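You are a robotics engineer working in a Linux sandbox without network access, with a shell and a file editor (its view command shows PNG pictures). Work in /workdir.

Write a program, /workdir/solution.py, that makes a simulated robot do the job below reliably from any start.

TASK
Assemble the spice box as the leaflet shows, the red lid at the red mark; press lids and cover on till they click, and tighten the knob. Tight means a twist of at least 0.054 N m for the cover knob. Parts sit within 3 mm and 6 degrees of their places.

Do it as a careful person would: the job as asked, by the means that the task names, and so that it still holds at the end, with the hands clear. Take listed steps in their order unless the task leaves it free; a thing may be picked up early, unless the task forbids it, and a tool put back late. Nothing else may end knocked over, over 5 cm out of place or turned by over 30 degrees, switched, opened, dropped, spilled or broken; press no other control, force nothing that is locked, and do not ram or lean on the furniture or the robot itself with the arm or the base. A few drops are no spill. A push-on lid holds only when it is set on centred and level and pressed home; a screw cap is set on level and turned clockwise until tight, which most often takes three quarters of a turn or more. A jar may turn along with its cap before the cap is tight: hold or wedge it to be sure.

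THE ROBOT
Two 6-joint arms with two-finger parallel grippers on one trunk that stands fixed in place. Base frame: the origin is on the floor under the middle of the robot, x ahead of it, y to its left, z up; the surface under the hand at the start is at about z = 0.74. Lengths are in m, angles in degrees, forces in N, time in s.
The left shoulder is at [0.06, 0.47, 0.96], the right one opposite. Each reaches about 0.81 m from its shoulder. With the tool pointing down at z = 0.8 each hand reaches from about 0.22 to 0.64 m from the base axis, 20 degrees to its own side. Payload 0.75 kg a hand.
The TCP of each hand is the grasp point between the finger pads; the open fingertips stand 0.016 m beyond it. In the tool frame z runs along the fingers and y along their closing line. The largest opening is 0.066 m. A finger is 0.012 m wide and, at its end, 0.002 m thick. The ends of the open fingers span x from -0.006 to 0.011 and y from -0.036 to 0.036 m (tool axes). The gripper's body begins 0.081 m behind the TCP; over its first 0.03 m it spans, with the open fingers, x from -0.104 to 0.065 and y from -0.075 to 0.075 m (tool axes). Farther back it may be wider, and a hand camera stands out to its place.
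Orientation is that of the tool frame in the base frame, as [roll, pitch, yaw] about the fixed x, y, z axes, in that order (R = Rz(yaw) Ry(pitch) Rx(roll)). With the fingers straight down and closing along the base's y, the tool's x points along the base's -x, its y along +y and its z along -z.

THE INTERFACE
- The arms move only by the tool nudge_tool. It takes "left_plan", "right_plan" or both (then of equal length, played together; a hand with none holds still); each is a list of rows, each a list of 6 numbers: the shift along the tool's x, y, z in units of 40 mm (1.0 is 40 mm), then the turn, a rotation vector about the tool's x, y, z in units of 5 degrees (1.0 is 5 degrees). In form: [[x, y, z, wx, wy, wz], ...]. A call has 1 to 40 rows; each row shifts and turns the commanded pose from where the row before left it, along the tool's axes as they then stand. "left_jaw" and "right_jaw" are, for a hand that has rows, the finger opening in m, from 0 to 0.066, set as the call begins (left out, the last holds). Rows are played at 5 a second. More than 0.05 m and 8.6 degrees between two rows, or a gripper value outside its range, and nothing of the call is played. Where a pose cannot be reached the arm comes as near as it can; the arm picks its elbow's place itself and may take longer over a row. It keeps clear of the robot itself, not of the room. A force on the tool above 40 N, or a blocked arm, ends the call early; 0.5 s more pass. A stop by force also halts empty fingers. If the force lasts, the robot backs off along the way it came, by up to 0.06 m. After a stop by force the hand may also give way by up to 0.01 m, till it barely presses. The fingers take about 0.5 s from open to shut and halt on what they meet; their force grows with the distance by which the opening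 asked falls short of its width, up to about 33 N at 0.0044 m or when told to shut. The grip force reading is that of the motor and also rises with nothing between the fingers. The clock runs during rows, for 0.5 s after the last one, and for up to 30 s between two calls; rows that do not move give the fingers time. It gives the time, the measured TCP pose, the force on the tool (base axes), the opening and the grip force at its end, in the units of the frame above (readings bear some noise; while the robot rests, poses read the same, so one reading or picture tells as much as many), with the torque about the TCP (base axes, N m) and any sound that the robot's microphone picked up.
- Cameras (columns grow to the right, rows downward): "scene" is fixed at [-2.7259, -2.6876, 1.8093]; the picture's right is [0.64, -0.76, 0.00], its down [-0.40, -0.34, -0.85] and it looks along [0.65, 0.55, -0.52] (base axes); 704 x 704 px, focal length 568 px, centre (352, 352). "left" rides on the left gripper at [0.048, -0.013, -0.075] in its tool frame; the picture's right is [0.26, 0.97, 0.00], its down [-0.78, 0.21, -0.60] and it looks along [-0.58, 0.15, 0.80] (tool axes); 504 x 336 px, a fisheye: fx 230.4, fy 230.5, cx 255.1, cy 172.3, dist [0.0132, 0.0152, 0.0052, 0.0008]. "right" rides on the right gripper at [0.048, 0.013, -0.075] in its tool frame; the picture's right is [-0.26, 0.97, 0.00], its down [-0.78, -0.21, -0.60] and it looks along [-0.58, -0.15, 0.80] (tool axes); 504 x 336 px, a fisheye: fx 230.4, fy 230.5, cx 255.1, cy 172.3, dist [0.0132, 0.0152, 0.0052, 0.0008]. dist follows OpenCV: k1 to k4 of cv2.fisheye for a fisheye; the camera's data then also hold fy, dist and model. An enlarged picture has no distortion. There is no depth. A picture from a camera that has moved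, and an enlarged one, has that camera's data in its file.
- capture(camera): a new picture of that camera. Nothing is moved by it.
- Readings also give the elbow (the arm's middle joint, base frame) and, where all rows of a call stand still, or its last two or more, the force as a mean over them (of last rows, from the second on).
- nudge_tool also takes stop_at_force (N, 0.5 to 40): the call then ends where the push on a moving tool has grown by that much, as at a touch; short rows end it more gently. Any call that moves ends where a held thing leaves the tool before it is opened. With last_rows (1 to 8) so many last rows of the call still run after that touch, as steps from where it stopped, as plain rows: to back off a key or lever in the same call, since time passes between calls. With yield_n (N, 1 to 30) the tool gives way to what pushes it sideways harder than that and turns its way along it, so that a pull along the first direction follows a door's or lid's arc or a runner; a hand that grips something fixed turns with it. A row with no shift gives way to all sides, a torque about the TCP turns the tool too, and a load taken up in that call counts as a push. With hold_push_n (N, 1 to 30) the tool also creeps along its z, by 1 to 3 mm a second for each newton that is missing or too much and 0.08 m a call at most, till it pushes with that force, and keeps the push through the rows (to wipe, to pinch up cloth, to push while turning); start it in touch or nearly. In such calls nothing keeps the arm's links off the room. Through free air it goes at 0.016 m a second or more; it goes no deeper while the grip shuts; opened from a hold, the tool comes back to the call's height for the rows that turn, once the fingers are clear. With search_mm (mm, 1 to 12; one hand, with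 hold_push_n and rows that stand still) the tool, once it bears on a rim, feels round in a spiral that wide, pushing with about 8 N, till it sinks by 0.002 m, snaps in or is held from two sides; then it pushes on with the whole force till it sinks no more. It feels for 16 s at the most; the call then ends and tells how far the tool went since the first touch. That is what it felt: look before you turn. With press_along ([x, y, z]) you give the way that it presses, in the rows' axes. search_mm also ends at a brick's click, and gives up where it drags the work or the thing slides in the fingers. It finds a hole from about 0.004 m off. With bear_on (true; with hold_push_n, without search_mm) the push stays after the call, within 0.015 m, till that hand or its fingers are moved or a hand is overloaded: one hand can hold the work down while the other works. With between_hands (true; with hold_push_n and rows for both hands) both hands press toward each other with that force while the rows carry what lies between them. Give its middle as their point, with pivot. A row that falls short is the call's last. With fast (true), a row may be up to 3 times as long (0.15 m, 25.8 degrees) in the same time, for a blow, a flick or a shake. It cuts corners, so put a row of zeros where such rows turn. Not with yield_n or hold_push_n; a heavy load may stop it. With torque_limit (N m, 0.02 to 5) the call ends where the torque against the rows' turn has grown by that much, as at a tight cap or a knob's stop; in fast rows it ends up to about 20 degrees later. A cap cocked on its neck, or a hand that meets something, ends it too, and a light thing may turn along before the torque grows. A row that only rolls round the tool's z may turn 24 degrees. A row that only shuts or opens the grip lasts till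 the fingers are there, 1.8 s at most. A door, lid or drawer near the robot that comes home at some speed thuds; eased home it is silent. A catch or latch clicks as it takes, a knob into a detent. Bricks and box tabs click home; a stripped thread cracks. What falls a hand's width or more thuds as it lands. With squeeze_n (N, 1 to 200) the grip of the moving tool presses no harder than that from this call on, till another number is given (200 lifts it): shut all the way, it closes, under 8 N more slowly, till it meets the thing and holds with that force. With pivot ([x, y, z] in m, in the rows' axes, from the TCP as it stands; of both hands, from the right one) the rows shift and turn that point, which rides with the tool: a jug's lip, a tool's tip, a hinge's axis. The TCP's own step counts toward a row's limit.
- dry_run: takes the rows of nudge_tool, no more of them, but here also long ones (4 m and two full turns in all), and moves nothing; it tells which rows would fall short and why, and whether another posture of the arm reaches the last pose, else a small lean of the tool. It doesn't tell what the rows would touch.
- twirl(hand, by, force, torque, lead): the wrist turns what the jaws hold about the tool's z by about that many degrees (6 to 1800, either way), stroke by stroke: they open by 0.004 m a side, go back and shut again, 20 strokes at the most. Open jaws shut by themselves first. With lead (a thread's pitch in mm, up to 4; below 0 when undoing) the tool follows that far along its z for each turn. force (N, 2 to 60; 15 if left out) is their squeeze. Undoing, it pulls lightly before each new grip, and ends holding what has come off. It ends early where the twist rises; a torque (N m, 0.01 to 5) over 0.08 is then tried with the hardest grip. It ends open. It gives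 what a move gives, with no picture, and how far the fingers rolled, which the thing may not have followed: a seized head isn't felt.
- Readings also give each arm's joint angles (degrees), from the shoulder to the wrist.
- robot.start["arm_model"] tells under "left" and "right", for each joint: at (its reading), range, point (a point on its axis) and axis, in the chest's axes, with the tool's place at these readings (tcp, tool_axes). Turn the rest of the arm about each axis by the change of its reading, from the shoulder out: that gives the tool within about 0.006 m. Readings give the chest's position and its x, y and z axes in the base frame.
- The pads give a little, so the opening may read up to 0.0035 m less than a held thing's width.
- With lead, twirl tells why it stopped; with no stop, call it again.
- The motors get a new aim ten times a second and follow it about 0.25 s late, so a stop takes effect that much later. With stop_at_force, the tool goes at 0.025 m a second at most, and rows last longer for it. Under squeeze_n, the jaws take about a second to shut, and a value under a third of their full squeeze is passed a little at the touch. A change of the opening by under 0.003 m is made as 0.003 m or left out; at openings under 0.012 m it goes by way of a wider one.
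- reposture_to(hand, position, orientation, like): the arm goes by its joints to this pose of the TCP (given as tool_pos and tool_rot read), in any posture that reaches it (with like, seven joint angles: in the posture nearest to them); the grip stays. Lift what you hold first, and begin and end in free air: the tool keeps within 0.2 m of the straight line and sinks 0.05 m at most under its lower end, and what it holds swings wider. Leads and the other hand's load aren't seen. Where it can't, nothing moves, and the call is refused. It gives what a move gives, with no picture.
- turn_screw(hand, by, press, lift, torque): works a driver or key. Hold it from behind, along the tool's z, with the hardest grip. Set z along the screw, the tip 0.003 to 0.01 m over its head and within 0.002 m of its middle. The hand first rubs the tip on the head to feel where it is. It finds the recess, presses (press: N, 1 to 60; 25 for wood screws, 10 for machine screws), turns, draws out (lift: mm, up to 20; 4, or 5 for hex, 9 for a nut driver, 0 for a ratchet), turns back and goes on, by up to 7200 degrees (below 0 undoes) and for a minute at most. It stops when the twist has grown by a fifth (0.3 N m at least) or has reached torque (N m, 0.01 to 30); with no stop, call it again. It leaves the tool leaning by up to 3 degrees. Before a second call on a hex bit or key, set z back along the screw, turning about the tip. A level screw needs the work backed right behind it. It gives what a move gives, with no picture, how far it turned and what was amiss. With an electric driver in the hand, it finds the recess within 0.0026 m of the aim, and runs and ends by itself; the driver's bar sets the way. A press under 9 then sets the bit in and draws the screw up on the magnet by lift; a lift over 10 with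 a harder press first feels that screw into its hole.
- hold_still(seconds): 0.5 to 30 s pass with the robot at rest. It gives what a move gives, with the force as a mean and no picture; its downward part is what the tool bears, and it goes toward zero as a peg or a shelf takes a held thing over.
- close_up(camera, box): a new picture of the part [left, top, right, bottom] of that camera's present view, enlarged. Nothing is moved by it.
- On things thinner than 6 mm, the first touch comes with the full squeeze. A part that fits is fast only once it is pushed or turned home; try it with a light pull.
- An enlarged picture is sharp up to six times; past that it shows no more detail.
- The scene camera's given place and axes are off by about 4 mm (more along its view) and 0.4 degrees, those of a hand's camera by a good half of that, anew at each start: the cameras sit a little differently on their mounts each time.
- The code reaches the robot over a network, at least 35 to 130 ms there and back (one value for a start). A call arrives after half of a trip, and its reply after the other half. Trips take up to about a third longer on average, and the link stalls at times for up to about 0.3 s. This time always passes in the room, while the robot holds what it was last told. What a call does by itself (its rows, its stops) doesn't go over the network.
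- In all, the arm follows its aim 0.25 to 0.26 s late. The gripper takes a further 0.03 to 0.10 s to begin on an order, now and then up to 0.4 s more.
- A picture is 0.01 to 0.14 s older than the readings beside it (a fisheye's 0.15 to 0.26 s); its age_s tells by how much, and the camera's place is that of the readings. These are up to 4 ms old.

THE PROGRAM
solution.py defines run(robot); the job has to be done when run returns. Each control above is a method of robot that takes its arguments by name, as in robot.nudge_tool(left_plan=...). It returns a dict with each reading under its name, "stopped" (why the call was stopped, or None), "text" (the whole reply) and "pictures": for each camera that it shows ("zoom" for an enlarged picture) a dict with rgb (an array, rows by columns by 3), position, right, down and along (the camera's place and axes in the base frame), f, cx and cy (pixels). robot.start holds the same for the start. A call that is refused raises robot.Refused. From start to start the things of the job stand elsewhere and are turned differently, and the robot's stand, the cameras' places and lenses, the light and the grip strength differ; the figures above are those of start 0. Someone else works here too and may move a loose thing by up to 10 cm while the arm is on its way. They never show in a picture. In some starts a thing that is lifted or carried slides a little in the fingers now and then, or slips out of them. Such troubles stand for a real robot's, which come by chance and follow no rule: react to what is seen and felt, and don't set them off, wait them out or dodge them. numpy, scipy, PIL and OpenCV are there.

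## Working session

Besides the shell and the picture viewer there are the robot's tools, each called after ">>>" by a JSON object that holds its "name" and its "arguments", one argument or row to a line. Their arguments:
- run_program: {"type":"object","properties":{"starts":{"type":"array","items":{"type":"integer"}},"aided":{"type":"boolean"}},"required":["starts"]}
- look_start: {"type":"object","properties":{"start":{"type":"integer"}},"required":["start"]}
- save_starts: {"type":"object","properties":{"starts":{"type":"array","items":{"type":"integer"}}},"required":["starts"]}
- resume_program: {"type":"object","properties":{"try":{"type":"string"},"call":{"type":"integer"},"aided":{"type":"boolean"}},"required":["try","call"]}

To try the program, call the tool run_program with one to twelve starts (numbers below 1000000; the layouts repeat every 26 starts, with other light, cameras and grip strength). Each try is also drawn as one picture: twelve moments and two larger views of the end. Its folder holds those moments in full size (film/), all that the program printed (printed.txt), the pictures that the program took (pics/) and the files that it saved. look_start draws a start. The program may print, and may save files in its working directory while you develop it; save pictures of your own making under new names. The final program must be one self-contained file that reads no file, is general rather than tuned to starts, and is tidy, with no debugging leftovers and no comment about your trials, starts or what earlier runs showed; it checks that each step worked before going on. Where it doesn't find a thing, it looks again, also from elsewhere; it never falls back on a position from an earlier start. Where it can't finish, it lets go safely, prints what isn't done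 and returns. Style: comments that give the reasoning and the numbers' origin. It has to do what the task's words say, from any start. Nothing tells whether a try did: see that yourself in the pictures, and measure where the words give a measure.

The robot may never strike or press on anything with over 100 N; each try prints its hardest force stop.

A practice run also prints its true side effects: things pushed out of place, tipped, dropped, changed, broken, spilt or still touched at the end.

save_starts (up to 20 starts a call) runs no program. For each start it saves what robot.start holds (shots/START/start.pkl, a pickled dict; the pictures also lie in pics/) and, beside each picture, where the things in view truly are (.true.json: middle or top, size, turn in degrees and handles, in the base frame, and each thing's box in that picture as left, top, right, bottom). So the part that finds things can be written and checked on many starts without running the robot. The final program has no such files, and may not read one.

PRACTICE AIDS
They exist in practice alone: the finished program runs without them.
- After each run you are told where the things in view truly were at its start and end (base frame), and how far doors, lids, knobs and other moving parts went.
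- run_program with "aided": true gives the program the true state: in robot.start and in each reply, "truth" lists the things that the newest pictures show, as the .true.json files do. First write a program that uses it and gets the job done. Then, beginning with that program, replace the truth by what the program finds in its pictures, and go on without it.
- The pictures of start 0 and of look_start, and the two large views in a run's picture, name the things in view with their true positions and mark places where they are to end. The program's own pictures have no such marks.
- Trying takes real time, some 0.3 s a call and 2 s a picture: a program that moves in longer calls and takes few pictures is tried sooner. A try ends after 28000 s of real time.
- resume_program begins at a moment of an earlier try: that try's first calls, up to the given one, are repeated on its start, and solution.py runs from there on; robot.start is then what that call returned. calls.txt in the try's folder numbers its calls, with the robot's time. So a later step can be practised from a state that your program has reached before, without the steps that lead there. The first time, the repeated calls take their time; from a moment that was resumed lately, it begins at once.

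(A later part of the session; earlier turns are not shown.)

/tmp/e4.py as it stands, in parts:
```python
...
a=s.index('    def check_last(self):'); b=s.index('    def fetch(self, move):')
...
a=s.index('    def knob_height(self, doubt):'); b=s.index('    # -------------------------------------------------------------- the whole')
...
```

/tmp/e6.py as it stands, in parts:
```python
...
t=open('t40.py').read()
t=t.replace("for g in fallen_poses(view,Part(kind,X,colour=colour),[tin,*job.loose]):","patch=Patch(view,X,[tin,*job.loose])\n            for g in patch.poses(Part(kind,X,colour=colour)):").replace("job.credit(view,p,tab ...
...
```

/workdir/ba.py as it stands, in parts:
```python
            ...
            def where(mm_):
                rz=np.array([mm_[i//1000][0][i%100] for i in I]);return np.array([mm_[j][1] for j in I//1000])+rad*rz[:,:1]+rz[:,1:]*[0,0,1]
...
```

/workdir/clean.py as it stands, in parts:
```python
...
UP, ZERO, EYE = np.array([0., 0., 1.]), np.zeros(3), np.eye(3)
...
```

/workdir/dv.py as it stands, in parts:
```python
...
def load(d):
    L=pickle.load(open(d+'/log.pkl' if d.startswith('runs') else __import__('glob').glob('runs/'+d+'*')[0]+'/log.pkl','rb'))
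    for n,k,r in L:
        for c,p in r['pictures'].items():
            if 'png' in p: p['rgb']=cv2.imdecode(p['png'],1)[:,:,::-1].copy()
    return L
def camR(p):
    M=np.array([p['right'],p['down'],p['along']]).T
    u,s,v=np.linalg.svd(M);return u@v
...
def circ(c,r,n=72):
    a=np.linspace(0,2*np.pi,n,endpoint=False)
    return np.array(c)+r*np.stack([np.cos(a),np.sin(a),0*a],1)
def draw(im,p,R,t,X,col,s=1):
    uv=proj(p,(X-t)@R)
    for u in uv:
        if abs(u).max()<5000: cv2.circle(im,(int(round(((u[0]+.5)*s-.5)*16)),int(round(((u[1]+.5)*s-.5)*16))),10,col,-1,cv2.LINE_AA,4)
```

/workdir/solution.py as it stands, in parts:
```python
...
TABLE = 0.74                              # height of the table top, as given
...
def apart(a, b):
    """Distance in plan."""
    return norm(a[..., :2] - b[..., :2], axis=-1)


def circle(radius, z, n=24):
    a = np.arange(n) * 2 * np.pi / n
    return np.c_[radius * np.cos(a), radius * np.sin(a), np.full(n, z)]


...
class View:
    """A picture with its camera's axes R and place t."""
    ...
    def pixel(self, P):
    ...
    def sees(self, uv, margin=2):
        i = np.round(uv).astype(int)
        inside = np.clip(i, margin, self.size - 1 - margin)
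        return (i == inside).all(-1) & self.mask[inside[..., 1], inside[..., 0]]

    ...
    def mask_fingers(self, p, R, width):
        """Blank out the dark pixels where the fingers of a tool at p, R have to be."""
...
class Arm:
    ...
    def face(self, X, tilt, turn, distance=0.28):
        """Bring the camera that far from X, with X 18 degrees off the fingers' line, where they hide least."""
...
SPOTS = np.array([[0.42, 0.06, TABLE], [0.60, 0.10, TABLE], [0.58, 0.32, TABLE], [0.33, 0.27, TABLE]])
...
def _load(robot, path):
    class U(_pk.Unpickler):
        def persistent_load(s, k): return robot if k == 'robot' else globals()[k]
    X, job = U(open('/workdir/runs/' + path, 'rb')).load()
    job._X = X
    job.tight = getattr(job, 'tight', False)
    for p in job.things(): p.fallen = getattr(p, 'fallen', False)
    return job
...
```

```bash
cd /workdir && cat e.py drop.py o.py o2.py t40.py dv.py; ls runs | tail -20
```

```text
# ---- experiment: let parts go on the way to their seats ----
def _drop(job, X, R):
    arm = job.arm
    top = max(b[2] for b in job.tin.blocks())
    job.carry(np.r_[X[:2], top + 0.025], R)
    way = unit((job.tin.X - X) * [1, 1, 0])
    name, arm.held = arm.held.kind.name, None
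    q = [arm.joints(arm.p + way * 0.012 * k, arm.R) for k in (1, 2, 3)]
    arm.follow(q, 0.066)
    arm.move(arm.eased(arm.p + 0.05 * UP, arm.R))
    arm.look()
    T = [o for o in _S['truth'] if o['name'].endswith(name)]
    if T:
        o = min(T, key=lambda o: apart(np.array(o['centre']), X))
        print('DROP #%d %s at r%.0f -> %s tilt %d z %s' % (_S['n'], o['name'], apart(X, job.tin.X) * 1000, (np.array(o['centre']) * 1000).round().astype(int), o['tilt'], o['foot_top_z']))
    else: print('DROP #%d %s unseen' % (_S['n'], name))
_install = Job.install
_rng = [None]
def _inst(self, seat, entry, home, R):
    kind = self.arm.held.kind
    key = (len(self.tin.contents))
    if key in _rng[1]:
        _rng[1].remove(key)
        way = unit((self.arm.p - self.tin.X) * [1, 1, 0])
        r = _rng[0].uniform(*{CUP: (0.03, 0.15), LID: (0.0, 0.13), COVER: (0.03, 0.2), KNOB: (0.03, 0.16)}[kind])
        try: _drop(self, self.tin.X + r * way, R)
        except Trouble as t: print('drop trouble', t)
        raise Trouble('test drop')
    return _install(self, seat, entry, home, R)
Job.install = _inst
_rounds = Job.rounds
def _r1(self):
    for k, _ in enumerate(_rounds(self)):
        if k == 8 and self.ground and _S.get('quick'): return
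        yield
Job.rounds = _r1
_search = Job.search
def _se(self, X, turn):
    _S['searches'] = _S.get('searches', 0) + 1
    if _S['searches'] > 16: raise SystemError('gave up searching')
    return _search(self, X, turn)
Job.search = _se
_su = Job.stand_up
def _su2(self, part):
    _S['searches'] = 0
    return _su(self, part)
Job.stand_up = _su2
def run(robot):
    g = np.random.default_rng(int(robot.start['left_joint angles'][0] * 1000) % 99991 + 1)
    _rng[:] = [g, {int(g.integers(0, 4)), int(g.integers(4, 7)), int(g.integers(7, 10)), int(g.integers(10, 14)), 14, 15}]
    _S['quick'] = True
    Job(robot).run()

# ---- experiment: let parts go on the way to their seats ----
def _drop(job, X, R):
    arm = job.arm
    top = max(b[2] for b in job.tin.blocks())
    job.carry(np.r_[X[:2], top + 0.025], R)
    way = unit((job.tin.X - X) * [1, 1, 0])
    name, arm.held = arm.held.kind.name, None
    q = [arm.joints(arm.p + way * 0.012 * k, arm.R) for k in (1, 2, 3)]
    arm.follow(q, 0.066)
    arm.move(arm.eased(arm.p + 0.05 * UP, arm.R))
    arm.look()
    T = [o for o in _S['truth'] if o['name'].endswith(name)]
    if T:
        o = min(T, key=lambda o: apart(np.array(o['centre']), X))
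        print('DROP #%d %s at r%.0f -> %s tilt %d z %s' % (_S['n'], o['name'], apart(X, job.tin.X) * 1000, (np.array(o['centre']) * 1000).round().astype(int), o['tilt'], o['foot_top_z']))
    else: print('DROP #%d %s unseen' % (_S['n'], name))
import sys,glob,re
# o.py RUN [from call] [to call] [v]: compact log
f=glob.glob('runs/'+sys.argv[1]+'*')[0]+'/out.txt';a=int(sys.argv[2]) if len(sys.argv)>2 else 0;b=int(sys.argv[3]) if len(sys.argv)>3 else 10**9;v=len(sys.argv)>4
n=0;out=''
for l in open(f):
    m=re.search(r'#(\d+)',l)
    if m: n=max(n,int(m[1]))
    if not a<=n<=b: continue
    s=re.sub(r' +',' ',l.strip()).replace('[ ','[').replace(' fit ',' ')
    if not v:
        if ' fit ' in l or s.startswith(('scan','camera','app ','STEP')): continue
        s=s.replace('offset ','o').replace('sink push ','s').replace(' err ','').replace('picked ','')
        s=re.sub(r' F\[.* (\S+)\]',r'F\1',s)
    out+=('\n' if l[0]!=' ' else ';')+s
print(out)
# recovery events only
import sys,glob,re
for d in sorted(glob.glob('runs/'+sys.argv[1]+'*')):
    out='\n== '+d[5:]; last=''
    for l in open(d+'/out.txt'):
        s=re.sub(r' +',' ',l.strip()).replace('[ ','[')
        if s.startswith(('DROP','STANDUP','SystemError','The spice','Not done')) or (l[0].islower() and 'test drop' not in s and not s.startswith('calls')) or re.match(r'\w*Error',s): out+='\n'+s[:120]
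        elif s.startswith('seek'):
            m=re.match(r'seek (#\d+) \[.*?\]/(\d+): (\S+) ?(.*)',s)
            out+=' |%s%s %s'%(m[1],'' if m[2]=='0' else '*',m[3])+(' '+re.sub(r'^\w+ | axis| \S+$','',m[4]) if m[4] and float(m[3])>.42 else '')
        elif s.startswith('set_down'): out+=' |'+s[9:]
        elif s.startswith('SURVEYED'): out+=' |S'+s[9:].replace('missing ','').replace("'",'').replace(', None','')
        elif 'stopped in' in s and 'torque' not in s: out+=' |'+s[:70]
    print(out)
# replay search offline: t40.py RUN:n ... ; draws the two best candidates
import sys, glob, io, contextlib, time
import solution as S
from solution import *
from dv import load
def views(run,n,L):
    job=S._load(None,'%s/seek_%d.pkl'%(run,n)); a=job.arm; out=[]
    for k in (1,2):
        v=View(list(L[n+k][2]['pictures'].values())[0]); v.q=a.q; a.mounted(v).mask_fingers(a.p,a.R,a.width); out.append(v)
    return job,out[0],out[1],L[n+2][2]['truth']
def truth_of(job,kind,colour,T):
    T=[o for o in T if o['name'].endswith(kind.name) and (not colour or o['name'].startswith(colour))]
    known=[p.X for p in job.loose if p.kind is kind]+[job.tin.point(pl) for k,pl in job.tin.contents if k is kind]
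    if kind is CUP: T=[o for o in T if o['tilt']>2 or o['foot_top_z'][0]>.746 or all(apart(np.array(o['centre']),X)>.012 for X in known)]
    return T[0] if T else None
import os; EDG=os.environ.get('EDG')
if __name__=='__main__':
  ims=[];Ls={}
  for arg in sys.argv[1:]:
    r,n=arg.split(':'); run=glob.glob('runs/'+r+'*')[0][5:]; L=Ls.get(run) or Ls.setdefault(run,load('runs/'+run))
    job,wide,view,T=views(run,int(n),L); t0=time.time(); res=[]
    X=np.r_[job._X[:2],TABLE+.04]
    if apart(X,job.tin.X)<TIN.radius: X[2]=max(X[2],job.tin.blocks()[:,2].max()-.01)
    with contextlib.redirect_stdout(io.StringIO()):
        table=Plan(wide).table_colour(); tin=fit(view,job.tin,3,.6)
        for kind,colour in dict.fromkeys(job.missing()):
            o=truth_of(job,kind,colour,T)
            patch=Patch(view,X,[tin,*job.loose])
            for g in patch.poses(Part(kind,X,colour=colour)):
                p=measure(view,g,(3,3,10),8,axes=swing(UP,unit(view.t-g.X))); res.append((job.credit(patch,p,table),p,o)); p.sup=patch.support(p)
    print(arg,o and (o['centre'],o['tilt']),'%.0fs'%(time.time()-t0),'; '.join('%.2f/%.2f/%.2f d%s t%.0f'%(c,p.sup,p.score,o and int(norm((p.hull().max(0)+p.hull().min(0))/2-o['centre'])*1000),np.degrees(np.arccos(p.R[2,2]))) for c,p,o in res))
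    im=np.ascontiguousarray(view.rgb[:,:,::-1])
    for (c,p,o),col in zip(sorted(res,key=lambda r:-r[0]),[(0,255,0),(0,0,255)]):
        if c>0:
            for uv in view.pixel(visible_edges(view,p,())[0]): cv2.circle(im,np.round(uv).astype(int),1,col,-1)
    if EDG: im=cv2.resize(np.uint8(np.clip(abs(patch.edges)*255,0,255))[...,None].repeat(3,2)//4*3+patch.view.rgb[:,:,::-1]//4,(504,504))
    cv2.putText(im,arg,(4,14),0,.5,(0,255,255)); ims.append(im)
  while len(ims)%3 and len(ims)>3: ims.append(ims[0]*0)
  cv2.imwrite('v/a.jpg',np.vstack([np.hstack(ims[i:i+3]) for i in range(0,len(ims),3)]))
import numpy as np, cv2, pickle
from scipy.spatial.transform import Rotation as Rot
np.set_printoptions(suppress=True,linewidth=160,precision=4)
def load(d):
    L=pickle.load(open(d+'/log.pkl' if d.startswith('runs') else __import__('glob').glob('runs/'+d+'*')[0]+'/log.pkl','rb'))
    for n,k,r in L:
        for c,p in r['pictures'].items():
            if 'png' in p: p['rgb']=cv2.imdecode(p['png'],1)[:,:,::-1].copy()
    return L
def camR(p):
    M=np.array([p['right'],p['down'],p['along']]).T
    u,s,v=np.linalg.svd(M);return u@v
def proj(p,X):
    X=np.asarray(X,float)
    if 'dist' in p:
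        r=np.hypot(X[...,0],X[...,1])+1e-12;t=np.arctan2(r,X[...,2]);k=p['dist'];t2=t*t
        d=t*(1+t2*(k[0]+t2*(k[1]+t2*(k[2]+t2*k[3]))))/r
        return np.stack([p['cx']-.5+p['f']*d*X[...,0],p['cy']-.5+p['fy']*d*X[...,1]],-1)
    return np.stack([p['cx']-.5+p['f']*X[...,0]/X[...,2],p['cy']-.5+p['f']*X[...,1]/X[...,2]],-1)
def circ(c,r,n=72):
    a=np.linspace(0,2*np.pi,n,endpoint=False)
    return np.array(c)+r*np.stack([np.cos(a),np.sin(a),0*a],1)
def draw(im,p,R,t,X,col,s=1):
    uv=proj(p,(X-t)@R)
    for u in uv:
        if abs(u).max()<5000: cv2.circle(im,(int(round(((u[0]+.5)*s-.5)*16)),int(round(((u[1]+.5)*s-.5)*16))),10,col,-1,cv2.LINE_AA,4)
035_start12
035_start13
035_start26
035_start27
035_start28
035_start29
035_start30
035_start5
035_start8
035_start9
036_start26
037_start26
038_start26
039_start26
040_start26
041_start31
041_start34
041_start36
041_start38
041_start55
```

```bash
cd /workdir && python3 o.py 041_start36 74 190 v | cut -c1-1800 | head -60
```

```text
;#74 red 0.45 v1.0 d[-0.4 -0.2 0.5] lean[-0.0 0.1] T[-1 -1 0];fit colour [(0.12, 'orange'), (0.31, 'yellow')] [640 -240];#75 orange 0.48 v1.0 d[-0.5 0.8 1.2] lean[-0.2 0.1] T[1 -1 1];fit colour [(0.08, 'green'), (0.86, 'black')] [733 -338];#76 green 0.49 v0.9 d[-1.4 1.1 0.7] lean[-0.1 0.1] T[3 -1 1];fit colour [(0.39, 'black'), (0.54, 'green')] [612 -393];#77 knob 0.36 v1.0 d[-2.0 1.9 0.3] lean[0.2 -0.3];fit colour [(0.71, 'orange'), (0.73, 'green')] [775 -177];#78 cup 0.07 v1.0 d[1.7 0.3 1.3] lean[0.6 -0.2] T[161 -433 1];#79 cup 0.05 v1.0 d[5.1 -1.8 -0.6] lean[0.0 -0.1] T[188 -180 -1];#80 cup 0.06 v0.9 d[-0.1 -5.3 0.6] lean[0.3 0.3] T[212 -289 1];scan #81 right;#83 cup 0.11 v0.5 d[1.4 1.7 -0.6] lean[1.0 0.9] T[182 -312 -1];scan #84 right;scan #86 right;#88 cup 0.05 v0.9 d[1.6 1.3 0.9] lean[-0.2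 -0.9] T[-25 -45 1];scan #89 right;fit colour [(0.46, 'green'), (0.72, 'blue')] [790 -188];#91 cup 0.12 v0.6 d[0.9 1.0 0.8] lean[0.1 0.8] T[193 -306 1];#92 cup 0.06 v1.0 d[3.0 2.1 2.0] lean[-0.4 0.0] T[190 -184 2];#93 cup 0.07 v0.4 d[0.9 4.7 -0.0] lean[-0.2 -0.3] T[234 -299 0];scan #94 right;#96 cup 0.10 v0.7 d[0.1 2.4 -1.9] lean[-0.1 -0.1] T[85 -298 -2];#97 cup 0.07 v1.0 d[-2.9 3.9 1.0] lean[-0.0 -0.0] T[182 -316 1];scan #98 right;fit colour [(0.33, 'black'), (1.03, 'green')] [583 -379];#100 cup 0.03 v1.0 d[-2.7 0.9 -0.7] lean[0.6 -0.5] T[-105 -389 -1];#101 cup 0.05 v1.0 d[-3.5 -0.6 0.3] lean[0.2 -0.2] T[32 -512 0];scan #103 left;fit colour [(0.82, 'blue'), (0.82, 'green')] [330 188];#105 cup 0.07 v1.0 d[1.8 -0.3 -1.0] lean[0.5 1.0] T[40 -77 -1];#106 cup 0.09 v0.9 d[4.3 -1.0 -3.5] lean[0.2 0.4] T[63 -5 -4];#107 cup 0.32 v1.0 d[-0.3 -0.6 1.1] lean[-0.1 -0.7] T[-4 -5 1]
SURVEYED #107 missing []
STEP #107 the centre cup
PLAN #107 cup [318 104] right c0.8 20/0;#110 cup 0.29 v1.0 d[2.7 0.3 1.3] lean[-0.1 -0.3] T[2 -5 1];app [0.8 -1.0 -2.1] trim [6 -18 12 6 -17 -3] q [65 54 54 4 53 3] way [1 1];#112 cup 0.24 v1.0 d[0.2 0.0 0.1] lean[-0.1 -0.3] T[2 -5 1];sink push 0 err [1.2 1.0 3.2] F[0.7 1.9 1.9];#116 cup 0.24 v0.8 d[0.7 1.0 -0.3] lean[0.2 0.7] T[3 -6 2] tilt1;#116 cup 0.05 v0.8 d[0.0 -0.0 -0.0] lean[0.4 1.1] T[1 -6 2] tilt1;picked w47.7 held [19.5 -0.2 50.3];#118 tin 0.26 v0.5 d[2.7 -1.4 -0.0] lean[-0.1 0.0] T[2 -5 0];#118 cup 0.29 v0.8 d[0.2 -0.2 0.2] lean[-0.2 -0.4] T[2 -6 1];#118 cup 0.29 v0.8 d[0.0 -0.0 0.0] lean[-0.2 -0.4] T[2 -6 1];offset [0.6 2.7 48.2];app [1.1 1.6 2.0] trim [3 -14 27 7 -4 -10] q [47 41 78 4 40 3] way [1 1];#120 tin 0.26 v0.5 d[0.8 -0.4 0.0] lean[-0.0 -0.1] T[3 -6 0];#120 cup 0.30 v0.8 d[-0.1 -0.2 0.5] lean[-0.2 -0.3] T[2 -7 1];#120 cup 0.28 v0.8 d[0.0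 0.0 0.0] lean[-0.3 -0.4] T[3 -6 1];offset [0.5 2.4 6.0];app [-0.3 0.2 0.8] trim [2 -10 23 8 -2 0] q [47 41 79 4 40 3] way [1 1];#122 tin 0.26 v0.5 d[-0.2 -0.1 -0.0] lean[-0.0 -0.1] T[3 -6 0];#122 cup 0.28 v0.8 d[-0.1 -0.3 0.3] lean[-0.0 0.2] T[2 -7 2];#122 cup 0.28 v0.8 d[-0.0 -0.0 0.0] lean[-0.2 0.0] T[2 -7 2];offset [0.0 0.4 4.8];sink push 0 err [0.2 0.9 1.2] F[1.4 -0.6 4.6];#124 tin 0.25 v0.5 d[1.1 1.6 0.3] lean[-0.1 -0.1] T[3 -6 0];#124 cup 0.18 v0.6 d[-0.3 -0.6 -0.5] lean[0.7 0.6] T[3 -6 1];#124 cup 0.17 v0.7 d[0.0 0.0 0.0] lean[-0.1 -0.3] T[3 -6 1];offset [-0.9 -0.4 0.9];sink push 0 err [-0.9 -0.7 0.9] F[-2.8 -4.8 4.3];#128 tin 0.24 v0.6 d[-1.0 0.8 0.3] lean[0.2 -0.0] T[2 -6 0];#128 cup 0.28 v0.9 d[-0.9 -0.6 0.8] lean[-0.1 0.0] T[2 -6 1];h4.8
STEP #128 outer cup 1
PLAN #128 cup [532 120] left c2.4 40/30;#131 cup 0.02 v0.9 d[-0.6 3.7 3.7] lean[0.4 0.3] T[-57 -45 4] tilt1
outer cup 1: the cup is not to be seen where it was
STEP #131 outer cup 1;#135 tin 0.21 v0.6 d[1.0 -2.0 -2.5] lean[-0.5 -0.3] T[3 -3 -2];#135 tin 0.21 v0.6 d[0.9 -3.1 -2.3] lean[-0.5 -0.3] T[3 -3 -2];#136 tin 0.30 v0.7 d[-0.3 0.3 1.4] lean[-0.3 -0.1] T[2 -3 -1]
SURVEY #136;scan #137 left;fit colour [(0.09, 'blue'), (0.85, 'green')] [619 37];#139 blue 0.48 v1.0 d[0.3 -0.4 -0.8] lean[-0.1 -0.2] T[2 0 -1];fit colour [(0.03, 'black'), (0.8, 'green')] [603 -31];#140 black 0.39 v1.0 d[2.5 -2.2 -0.9] lean[-0.0 -0.2] T[3 0 -1];#141 cup 0.09 v0.9 d[1.2 1.4 0.2] lean[0.7 0.4] T[124 36 -4];#142 cup 0.08 v1.0 d[2.2 -0.5 -1.6] lean[0.9 0.2] T[-9 -116 -2];#143 cup 0.13 v1.0 d[5.9 5.3 -7.0] lean[0.5 0.4] T[109 -21 -7];#144 cup 0.31 v1.0 d[1.3 1.2 1.0] lean[-0.4 -0.4] T[-4 -2 1];#145 cup 0.30 v1.0 d[-0.2 0.7 0.9] lean[-0.5 -0.1] T[-2 -3 1];#146 cup 0.31 v1.0 d[1.7 2.8 0.6] lean[-0.2 -0.2] T[-4 -2 1];#147 cup 0.03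 v0.7 d[-1.0 -5.4 0.4] lean[0.0 -0.5] T[-40 0 0];scan #148 left;fit colour [(0.16, 'white'), (1.23, 'orange')] [613 322];#150 white 0.47 v1.0 d[-0.6 -1.2 0.9] lean[-0.1 -0.2] T[-3 -2 1];fit colour [(0.06, 'yellow'), (0.32, 'orange')] [643 121];#151 yellow 0.48 v1.0 d[0.1 0.2 -0.2] lean[-0.1 -0.1] T[0 -2 0];fit colour [(0.3, 'black'), (0.59, 'green')] [773 76];#152 knob 0.05 v1.0 d[-6.9 -0.6 -1.0] lean[-0.4 0.8];#153 cup 0.28 v1.0 d[-0.8 1.0 1.1] lean[-0.5 -0.2] T[-1 -2 1];#154 cup 0.09 v1.0 d[5.2 -3.7 -2.6] lean[0.0 -0.5] T[138 -192 -3];#155 cup 0.10 v1.0 d[2.3 1.9 -2.1] lean[0.6 -0.2] T[134 -99 -2];#156 cup 0.05 v1.0 d[1.4 1.8 0.3] lean[0.7 -0.7] T[153 -76 0];scan #157 left;scan #159 left;fit colour [(0.33, 'black'), (0.58, 'green')] [521 208];#161 cover 0.09 v1.0 d[-7.0 -2.4 -0.7] lean[0.1 -0.0] T[10 761 -1];#161 cover 0.06 v0.8 d[0.3 -0.1 0.1] lean[-0.2 -0.0] T[10 761 -1];#162 cup 0.25 v1.0 d[2.9 -0.8 0.6] lean[-0.6 -0.0] T[1 -1 1];#163 cup 0.03 v0.9 d[1.3 -2.1 -0.5] lean[0.5 0.1] T[-37 23 0];#164 cup 0.03 v1.0 d[3.8 -6.1 0.0] lean[-0.2 -0.2] T[-28 35 0];#165 cup 0.05 v1.0 d[-2.4 -1.2 1.4] lean[0.2 0.7] T[12 139 1];scan #167 right;
SURVEYED #186 missing [('cup', None)]
FINDFALLEN #186;#190 tin 0.32 v0.1 d[0.6 -1.2 -1.6] lean[-0.0 -0.6] T[3 -4 -3];#190 cup 0.17 v1.0 d[8.7 -1.9 -14.8] lean[25.8 15.8] T[-32 -1 80];#190 cup 0.09 v1.0 d[10.9 8.4 -6.5] lean[-28.1 -29.0] T[-12 22 50];#190 cup 0.14 v1.0 d[-1.9 -1.7 11.8] lean[19.8 2.3] T[-33 0 82];#190 cup 0.11 v1.0 d[8.1 -6.7 10.5] lean[-24.0 -3.0] T[-13 3 37];#190 cup 0.30 v0.9 d[0.8 -8.2 -33.0] lean[3.6 -4.0] T[-1 -4 41];#190 cup 0.23 v0.9 d[-3.6 -2.9 -27.6] lean[-3.6 6.0] T[2 -8 3];#190 cup 0.29 v1.0 d[25.7 -24.4 -42.0] lean[-0.3 0.3] T[16 -120 31];#190 cup 0.13 v1.0 d[10.4 -13.4 -23.8] lean[6.0 8.0] T[-1 -112 4];#190 cup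 0.02 v0.9 d[3.4 -6.0 -9.6] lean[17.7 53.4] T[29 -58 63];#190 cup 0.08 v1.0 d[-2.2 -3.1 -7.5] lean[-24.5 -43.6] T[44 -19 47];seek #188 [527 122]/0: 0.34
```

```bash
cd /workdir && cat > t41.py <<'EOF'
import sys, glob
from dv import *
L=load('041_start36')
ims=[]
for n in (138,149,158,160):
    p=list(L[n][2]['pictures'].values())[0]
    im=np.ascontiguousarray(p['rgb'][:,:,::-1])
    draw(im,p,camR(p),np.array(p['position']),circ([.335,.196,.785],.024,24),(0,0,255))
    ims.append(im)
cv2.imwrite('v/a.jpg',np.vstack([np.hstack(ims[:2]),np.hstack(ims[2:])]))
EOF
python3 t41.py
```

```text
(no output)
```

View /workdir/v/a.jpg

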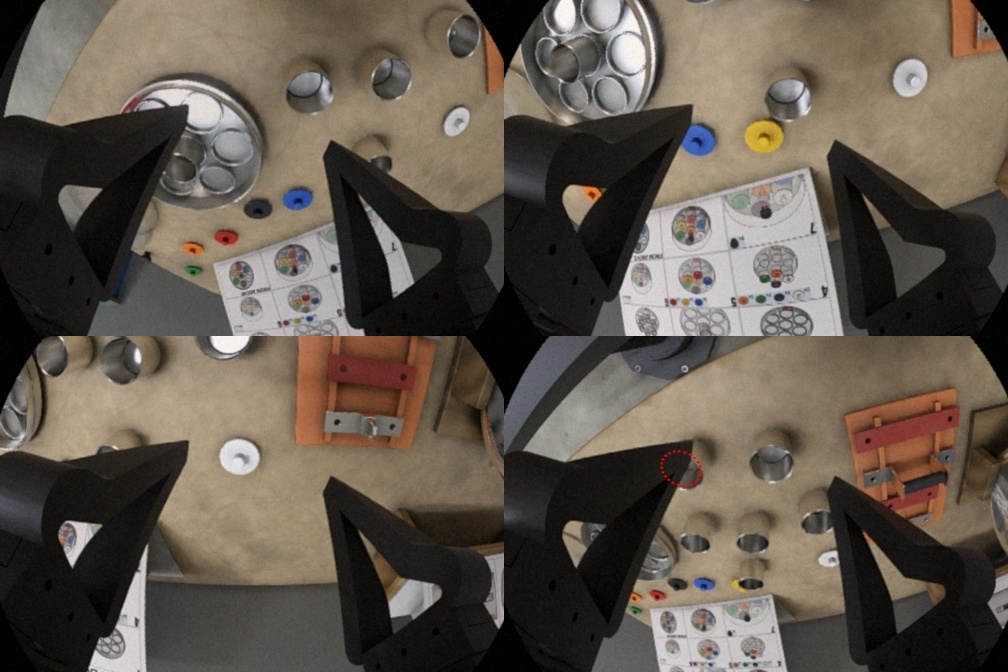

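```bash
cd /workdir && cat > t42.py <<'EOF'
# coverage of the survey rounds
import sys, glob, io, contextlib
import solution as S
from solution import *
from dv import load
L=load('041_start36')
job=S._load(None,'041_start36/state_128.pkl')
def cover(spots,turns,tilt=5,dist=0.28):
    xs=np.arange(.18,.8,.005); ys=np.arange(-.5,.52,.005)
    G=np.stack(np.meshgrid(xs,ys,TABLE,indexing='ij'),-1)[:,:,0]
    out=[]
    for turn in turns:
        cnt=np.zeros(G.shape[:2],int)
        for arm,n in zip(job.arms,(85,160)):
            pic=list(L[n][2]['pictures'].values())[0]
            for X in spots*[1,np.sign(arm.shoulder[1]),1]:
                got=[]
                arm.travel=lambda p,R,h: got.append((p,R))
                arm.face(X,tilt,turn,dist)
                p,R=got[0]
                v=View(pic); 
                v.R,v.t=R@arm.wide.R,p+R@arm.camera_t
                v.mask_fingers(p,R,0.066)
                ring=np.vstack([circle(.024,.045,12),circle(.024,0,12)])
                vis=v.sees(v.pixel(G[:,:,None]+ring)).mean(-1)
                cnt+=(vis>0.9)&(apart(G,v.t)<1.15*(v.t[2]-TABLE))
        out.append(cnt)
    return out
def show(outs):
    ims=[]
    for c in outs:
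        im=np.uint8(np.dstack([np.minimum(c,3)*70,np.minimum(c,3)*80,np.where(c==0,200,np.minimum(c,3)*70)]))[::-1,::-1]
        ims.append(cv2.copyMakeBorder(cv2.resize(im,None,fx=2,fy=2,interpolation=cv2.INTER_NEAREST),2,2,2,2,0))
    return np.hstack(ims)
if __name__=='__main__':
    o=cover(SPOTS,(0,35,-35)); a=show([o[0],o[0]+o[1],sum(o)])
    S2=np.array([[0.40,0.04,TABLE],[0.60,0.10,TABLE],[0.56,0.32,TABLE],[0.32,0.21,TABLE],[0.34,0.38,TABLE]])
    o=cover(S2,(0,35,-35)); b=show([o[0],o[0]+o[1],sum(o)])
    cv2.imwrite('v/a.jpg',np.vstack([a,b]))
EOF
python3 t42.py
```

```text
(no output)
```

View /workdir/v/a.jpg

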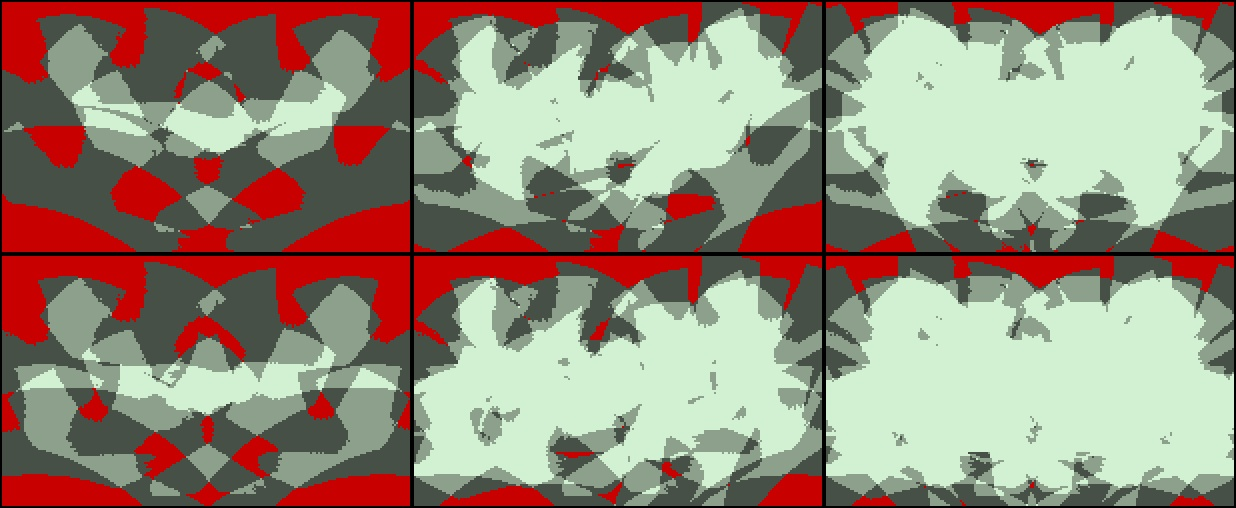

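```bash
cd /workdir && cat > t43.py <<'EOF'
from t42 import *
import pickle
xs=np.arange(.18,.8,.01); ys=np.arange(-.5,.52,.01)
G=np.stack(np.meshgrid(xs,ys,TABLE,indexing='ij'),-1)[:,:,0]
ring=np.vstack([circle(.024,.045,8),circle(.024,0,8)])
C={}
V={}
for arm,n in zip(job.arms,(85,160)):
    v=View(list(L[n][2]['pictures'].values())[0]); v.R,v.t=arm.wide.R,arm.camera_t; v.mask_fingers(ZERO,EYE,.066); V[arm.name]=v
for x in np.arange(.28,.66,.02):
  for y in np.arange(0,.42,.02):
    r=[]
    for turn in (0,35,-35):
        cnt=np.zeros(G.shape[:2],np.int8)
        for arm in job.arms:
            X=np.array([x,y*np.sign(arm.shoulder[1]),TABLE]); got=[]
            arm.travel=lambda p,R,h: got.append((p,R))
            arm.face(X,5,turn); p,R=got[0]; v=V[arm.name]
            v.R,v.t=R@arm.wide.R,p+R@arm.camera_t
            cnt+=(v.sees(v.pixel(G[:,:,None]+ring)).mean(-1)>0.9)&(apart(G,v.t)<1.1*(v.t[2]-TABLE))
        r.append(cnt)
    C[(round(x,2),round(y,2))]=np.array(r)
pickle.dump((G,C),open('cov.pkl','wb'))
EOF
time python3 t43.py; cat > t44.py <<'EOF'
import pickle,numpy as np,glob,json
G,C=pickle.load(open('cov.pkl','rb'))
K=list(C); A=np.array([C[k] for k in K])
# weights: where things can be
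W=((G[...,0]>.24)&(G[...,0]<.76)&(abs(G[...,1])<.44)&(np.hypot(G[...,0]-.06,abs(G[...,1])-.47)<.78))*1.
W[(G[...,0]>.68)]*=.5
def cost(ix):
    c=A[ix].sum(0); return (W*(0.15**c[0])).sum()+3*(W*(0.35**c.sum(0))).sum()
g=np.random.default_rng(0)
print('now',cost([K.index(k) for k in ((.42,.06),(.6,.1),(.58,.32),(.32,.26))]))
for n in (4,5,6):
  best=(1e9,None)
  for t in range(8):
    ix=list(g.integers(0,len(K),n))
    for it in range(4):
        for j in range(n):
            ix[j]=min(range(len(K)),key=lambda i:cost(ix[:j]+[i]+ix[j+1:]))
    best=min(best,(cost(ix),sorted(K[i] for i in ix)))
  c=A[[K.index(k) for k in best[1]]].sum(0)
  print(n,round(best[0]),[(float(a),float(b)) for a,b in best[1]],(W*(c[0]==0)).sum()/W.sum(),(W*(c.sum(0)<2)).sum()/W.sum())
EOF
python3 t44.py
```

```text
now 2160.2823841285644
4 1570 [(0.28, 0.22), (0.4, 0.18), (0.52, 0.1), (0.62, 0.18)] 0.10371609511291671 0.069900824471263
5 978 [(0.28, 0.14), (0.3, 0.26), (0.4, 0.18), (0.54, 0.12), (0.64, 0.18)] 0.0597442944198829 0.029752658621101685
6 549 [(0.28, 0.04), (0.32, 0.2), (0.32, 0.34), (0.54, 0.08), (0.58, 0.34), (0.64, 0.16)] 0.022941809057235033 0.0019118174214362528
real	0m42.925s
user	0m37.854s
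sys	0m5.085s
```

```bash
cd /workdir && cat >> t44.py <<'EOF'
print('fixed first')
ok=[i for i,k in enumerate(K) if k[0]>=.3]
for n in (5,6):
  best=(1e9,None)
  for t in range(20):
    ix=[K.index((.42,.06))]+list(g.choice(ok,n-1))
    for it in range(4):
        for j in range(1,n):
            ix[j]=min(ok,key=lambda i:cost(ix[:j]+[i]+ix[j+1:]))
    best=min(best,(cost(ix),sorted(K[i] for i in ix)))
  c=A[[K.index(k) for k in best[1]]].sum(0)
  print(n,round(best[0]),[(float(a),float(b)) for a,b in best[1]],(W*(c[0]==0)).sum()/W.sum(),(W*(c.sum(0)<2)).sum()/W.sum())
EOF
python3 t44.py | tail -3; python3 o.py 041_start31 405 720 | cut -c1-700
```

```text
fixed first
5 1048 [(0.3, 0.14), (0.34, 0.36), (0.42, 0.06), (0.56, 0.14), (0.64, 0.22)] 0.06894491576054487 0.021149480224638546
6 648 [(0.3, 0.14), (0.32, 0.36), (0.42, 0.06), (0.58, 0.34), (0.62, 0.04), (0.62, 0.18)] 0.026048512367068944 0.0033456804875134426

SURVEYED #405 missing [('lid', 'black')]
FINDFALLEN #405;seek #406 [420 52]/0: 0.64 black [460 54 798] axis [0 1 100] 0.37;seek #409 [460 54]/40: 0.73 black [460 54 797] axis [0 1 100] 0.43
STANDUP #411 black [460 54 797] axis [0 1 100] 0.43;s0[1.0 0.7 0.7]F2.2;w13.6 held [6.0 0.0 29.2];set_down left [296.6 -28.2 740.0] 10/0 lean 0;s2[-0.5 1.7 1.3]F8.1
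SURVEY #429
SURVEYED #450 missing []
PLAN #450 black [294 -26] left c0.4 15/0;s0[-0.7 0.6 -0.5]F1.7;w13.6 held [7.0 0.0 29.6];o[4.1 -0.4 27.5];o[-0.8 -2.2 4.7];o[-0.7 0.9 2.3];o[1.1 -0.7 4.1];o[-1.7 -0.0 1.2];o[0.4 -1.6 4.7];o[0.8 -1.0 4.1];o[-0.4 -0.8 4.2];s8[-0.6 -0.6 -0.3]F10.2;s18[-0.2 -0.9 -0.4]F16.0;#478 heard: snap;s28[-0.5 -0.4 -1.2]F20.5;s0[0.1 -1.1 -0.2]F2.6;h42.8
PLAN #482 green [668 -255] right c0.5 20/0;s0[-2.5 -0.2 -3.3]F1.6;w13.6 held [6.1 -0.0 27.6];o[-0.8 5.3 32.7];o[-0.1 1.3 2.2];o[0.2 1.0 4.3];s8[-0.9 0.3 -0.4]F8.3;#499 heard: snap;s18[-1.0 0.1 -1.9]F14.6;s0[-0.7 0.5 -0.4]F3.5;h43.1
PLAN #503 orange [580 -147] right c0.5 20/0;s0[-0.9 2.1 1.2]F2.0;w13.6 held [10.5 -0.1 30.5];o[-1.1 1.1 30.8];o[0.1 0.2 5.1];s8[0.0 -0.6 -0.2]F7.8;s18[0.3 0.2 -0.7]F16.3;#518 heard: snap;s28[-0.1 -0.2 -1.8]F20.6;s0[0.4 -0.1 -0.3]F4.9;h43.7
PLAN #522 blue [591 159] left c0.4 15/0;s0[-0.6 -0.7 1.2]F1.5;w13.6 held [7.6 -0.0 29.9];o[2.3 3.0 28.4];o[-1.9 2.1 2.1];o[-1.1 0.1 2.8];o[-0.3 0.9 2.9];s8[-1.0 0.5 0.1]F9.4;#541 heard: snap;s18[-0.5 0.6 -0.8]F15.8;s0[-0.3 0.2 0.2]F5.6;h43.3
PLAN #545 yellow [626 268] left c0.4 15/0;s0[-2.7 -0.1 -3.3]F1.0;w13.6 held [4.8 0.1 27.2];o[1.9 -4.6 30.3];o[3.0 -1.2 3.8];o[0.1 0.4 4.1];s8[-0.6 -0.3 0.3]F11.3;s18[-0.7 -0.4 0.2]F16.6;#562 heard: snap;s28[-0.5 0.2 -0.8]F22.3;s0[-0.4 -1.0 0.5]F2.9;h43.5
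PLAN #566 red [597 -42] right c1.1 30/0;s0[-1.6 -0.6 -2.9]F1.8;w13.6 held [9.8 -0.1 27.0]
DROP #579 red cup lid at r47 -> [468 26 803] tilt 0 z [0.792, 0.814]
the red lid: test drop
SURVEY #584
SURVEYED #604 missing [('lid', 'red')]
FINDFALLEN #604;seek #605 [438 39]/0: 0.85 red [468 29 803] axis [0 1 100] 0.57;seek #608 [468 29]/40: 0.82 red [468 29 804] axis [0 0 100] 0.55
STANDUP #610 red [468 29 804] axis [0 0 100] 0.55;s0[-0.3 -0.8 0.7]F1.3;w13.6 held [10.8 -0.0 29.8];set_down left [281.8 -74.3 740.0] 20/-10 lean 0;s2[1.1 0.6 0.1]F4.7
SURVEY #625
SURVEYED #640 missing []
PLAN #640 red [286 -72] left c0.3 10/0;s0[-1.1 0.6 -2.3]F2.3;w13.6 held [5.9 0.1 27.8];o[-1.9 -4.2 33.5];o[-2.5 1.2 3.2];o[-2.3 1.8 1.1];o[0.6 0.5 3.4];s8[-0.1 -0.0 -0.1]F9.8;s18[0.0 -0.1 -0.2]F15.7;#660 heard: snap;s28[-0.3 0.4 -0.9]F19.8;s0[-0.4 0.1 0.1]F2.7;h43.4
PLAN #664 cover [398 -191] right c0.2 20/-10;s0[0.9 0.9 -0.5]F3.6;w25.1 held [24.8 -0.0 68.2]
DROP #677 clear cover at r90 -> [423 11 809] tilt 18 z [0.726, 0.891]
the cover: test drop
SURVEY #692
SURVEYED #713 missing [('cover', None)]
FINDFALLEN #713;seek #714 [420 -7]/0: 0.50 cover [419 6 832] axis [37 41 -83] 0.26;seek #717 [400 -16]/40: 0.76 cover [422 10 822] axis [-2 -30 95] 0.37
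STANDUP #719 cover [422 10 822] axis [-2 -30 95] 0.37
```

```bash
cd /workdir && cat > t45.py <<'EOF'
import sys,pickle,glob,numpy as np
L=pickle.load(open(glob.glob('runs/'+sys.argv[1]+'*')[0]+'/log.pkl','rb'))
last=None
for n,(name,k,r) in enumerate(L):
    for o in r.get('truth',[]):
        if o['name'].startswith(sys.argv[2]):
            s=(np.round(np.array(o['centre'])*1000).astype(int).tolist(),o['tilt'])
            if last is None or np.abs(np.array(s[0])-last[0]).max()>1 or abs(s[1]-last[1])>1:
                if n>=int(sys.argv[3]): print(n,name[:5],s,end='; ')
                last=s
EOF
python3 t45.py 041_start31 blue 535; echo; python3 t45.py 041_start31 yellow 560;  echo; python3 t45.py 041_start31 'spice tin' 500; python3 o.py 041_start31 719 870 | cut -c1-1000
```

```text
536 nudge ([397, 102, 802], 0); 540 nudge ([397, 102, 795], 0); 675 nudge ([395, 125, 798], 31); 725 nudge ([394, 125, 798], 36); 726 nudge ([394, 108, 799], 19); 771 nudge ([395, 107, 799], 17); 775 nudge ([389, 116, 799], 17); 821 nudge ([387, 118, 798], 16); 822 nudge ([388, 117, 798], 14); 
560 nudge ([397, -9, 795], 0); 775 nudge ([392, -1, 794], 0); 819 nudge ([390, 0, 794], 0); 
775 nudge ([425, 55, 756], 0); 819 nudge ([423, 55, 756], 0); ;seek #717 [400 -16]/40: 0.76 cover [422 10 822] axis [-2 -30 95] 0.37
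STANDUP #719 cover [422 10 822] axis [-2 -30 95] 0.37;s0[-1.9 0.6 -0.2]F1.6;w25.1 held [0.4 -0.4 70.0];set_down right [279.0 -131.5 740.0] -0/0 lean 1;s2[0.2 -0.5 -0.3]F0.3
SURVEY #734
SURVEYED #749 missing []
PLAN #749 cover [281 -137] left c0.4 25/0;s0[-0.1 -0.2 0.2]F1.5;w25.1 held [29.1 0.2 66.5];o[0.5 1.8 46.6];o[-5.0 2.9 0.5];o[-1.8 1.9 3.3];o[-1.3 1.2 3.6];o[-0.9 0.3 3.9];s8[-0.2 -0.3 0.8]F6.2;s18[0.7 -0.5 -0.2]F12.5;s28[0.8 -0.4 -0.3]F18.4;s38[0.8 -0.1 -0.5]F22.7;s48[0.8 0.0 -0.7]F32.4
the cover: the tin is not to be seen where it was;set_down left [279.4 -136.0 738.8] 25/0 lean 1;s2[0.9 -1.3 1.2]F7.1
SURVEY #785
SURVEYED #798 missing []
PLAN #798 cover [281 -140] left c0.9 30/-20;s0[2.0 -1.2 3.1]F1.7;w25.1 held [36.4 -0.1 65.8];o[-1.8 4.4 40.6];o[-5.6 2.7 1.7];o[-1.9 0.3 1.7];o[-1.1 -0.3 3.6];o[-0.6 -0.4 4.9];s8[-1.1 -0.0 2.9]F13.9;s18[0.3 -0.0 -0.8]F12.2;s28[0.3 0.1 -0.9]F18.3;#821 heard: snap;s38[0.4 0.1 -1.3]F25.2;s0[0.3 -0.1 -0.8]F0.6;h19.6
PLAN #825 knob [565 -250] right c0.4 25/-10;s0[0.8 1.3 1.8]F2.3;w27.8 held [13.7 -0.2 32.6]
DROP #838 knob unseen
the knob: test drop
SURVEY #846
SURVEYED #865 missing [('knob', None)]
FINDFALLEN #865;seek #866 [447 -5]/0: 0.00
```

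```bash
cd /workdir && python3 t40.py 041_start36:290 041_start36:293 041_start31:866 2>&1 | cut -c1-400; grep -A12 "seek #290" runs/041_start36/out.txt | cut -c1-120 | head -5; python3 - <<'EOF'
from dv import *
L=load('041_start36')
for n in range(250,330):
    for o in L[n][2].get('truth',[]):
        if o['tilt']>5 and L[n][0]!='nudge_tool': print(n,L[n][2].get('clock'),o['centre'],o['tilt'],end='; ')
EOF
```

```text
041_start36:290 ([0.304, 0.026, 0.765], 90) 4s 0.77/0.80/0.37 d3 t90; 0.61/0.75/0.24 d3 t87; 0.00/0.64/0.17 d12 t75; 0.00/0.68/0.15 d16 t97; 0.00/0.33/0.09 d30 t38; 0.00/0.31/0.08 d30 t132; 0.00/0.36/0.06 d42 t61; 0.00/0.33/0.07 d43 t118; 0.00/0.42/0.11 d47 t102; 0.00/0.41/0.10 d41 t77
041_start36:293 ([0.304, 0.026, 0.765], 90) 4s 0.71/0.83/0.30 d4 t90; 0.85/0.82/0.43 d3 t90; 0.00/0.35/0.09 d38 t42; 0.00/0.36/0.14 d28 t133; 0.23/0.35/0.05 d44 t36; 0.25/0.33/0.09 d40 t148; 0.00/0.38/0.07 d43 t64; 0.00/0.33/0.09 d42 t114; 0.00/0.41/0.14 d44 t117; 0.00/0.44/0.17 d44 t62
041_start31:866 None 3s 0.00/0.21/0.10 dNone t115; 0.00/0.13/0.10 dNone t65; 0.00/0.31/0.16 dNone t61; 0.00/0.11/0.13 dNone t118; 0.00/0.20/0.16 dNone t114; 0.00/0.22/0.18 dNone t65; 0.00/0.38/0.16 dNone t60; 0.00/0.11/0.18 dNone t127; 0.00/0.22/0.16 dNone t68; 0.00/0.04/0.15 dNone t109
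  seek #290 [310  34]/0: 0.79 cup [299  19 766] axis [65 76 -1] 0.38
    #295 fit tin 0.26 v0.2 d[-2.6  1.6  2.8] lean[-0.0 -0.4] T[ 0 -1  2]
    #295 fit cup 0.28 v1.0 d[ 0.3 -1.8  0.4] lean[ 42.3 -36.6] T[-12  18  31] tilt90
    #295 fit cup 0.25 v1.0 d[ 1.3 -1.0  0.6] lean[-41.8  37.0] T[ 21 -12  23] tilt90
    #295 fit cup 0.06 v1.0 d[-3.0  2.4 -8.1] lean[ 35.3 -37.3] T[-29   5  61] tilt90
250 None [0.304, 0.026, 0.765] 90; 251 None [0.304, 0.026, 0.765] 90; 252 None [0.304, 0.026, 0.765] 90; 253 None [0.304, 0.026, 0.765] 90; 254 None [0.304, 0.026, 0.765] 90; 255 None [0.304, 0.026, 0.765] 90; 257 None [0.304, 0.026, 0.765] 90; 259 None [0.304, 0.026, 0.765] 90; 260 None [0.304, 0.026, 0.765] 90; 261 None [0.304, 0.026, 0.765] 90; 262 None [0.304, 0.026, 0.765] 90; 263 None [0.304, 0.026, 0.765] 90; 264 None [0.304, 0.026, 0.765] 90; 265 None [0.304, 0.026, 0.765] 90; 268 None [0.304, 0.026, 0.765] 90; 269 None [0.304, 0.026, 0.765] 90; 270 None [0.304, 0.026, 0.765] 90; 271 None [0.304, 0.026, 0.765] 90; 272 None [0.304, 0.026, 0.765] 90; 274 None [0.304, 0.026, 0.765] 90; 275 None [0.304, 0.026, 0.765] 90; 276 None [0.304, 0.026, 0.765] 90; 277 None [0.304, 0.026, 0.765] 90; 278 None [0.304, 0.026, 0.765] 90; 279 None [0.304, 0.026, 0.765] 90; 280 None [0.304, 0.026, 0.765] 90; 281 None [0.304, 0.026, 0.765] 90; 283 None [0.304, 0.026, 0.765] 90; 284 None [0.304, 0.026, 0.765] 90; 285 None [0.304, 0.026, 0.765] 90; 286 None [0.304, 0.026, 0.765] 90; 288 None [0.304, 0.026, 0.765] 90; 291 None [0.304, 0.026, 0.765] 90; 292 None [0.304, 0.026, 0.765] 90; 294 None [0.304, 0.026, 0.765] 90; 295 None [0.304, 0.026, 0.765] 90; 297 None [0.304, 0.026, 0.765] 90; 298 None [0.304, 0.026, 0.765] 90; 300 None [0.304, 0.026, 0.765] 90; 301 None [0.304, 0.026, 0.765] 90; 303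 None [0.304, 0.026, 0.765] 90; 304 None [0.304, 0.026, 0.765] 90; 307 None [0.304, 0.026, 0.765] 90; 308 None [0.304, 0.026, 0.765] 90; 311 None [0.304, 0.026, 0.765] 90; 312 None [0.304, 0.026, 0.765] 90; 314 None [0.304, 0.026, 0.765] 90; 315 None [0.304, 0.026, 0.765] 90; 317 None [0.304, 0.026, 0.765] 90; 318 None [0.304, 0.026, 0.765] 90; 321 None [0.304, 0.026, 0.765] 90; 322 None [0.304, 0.026, 0.765] 90; 324 None [0.304, 0.026, 0.765] 90; 325 None [0.304, 0.026, 0.765] 90; 327 None [0.304, 0.026, 0.765] 90; 328 None [0.304, 0.026, 0.765] 90; 
```

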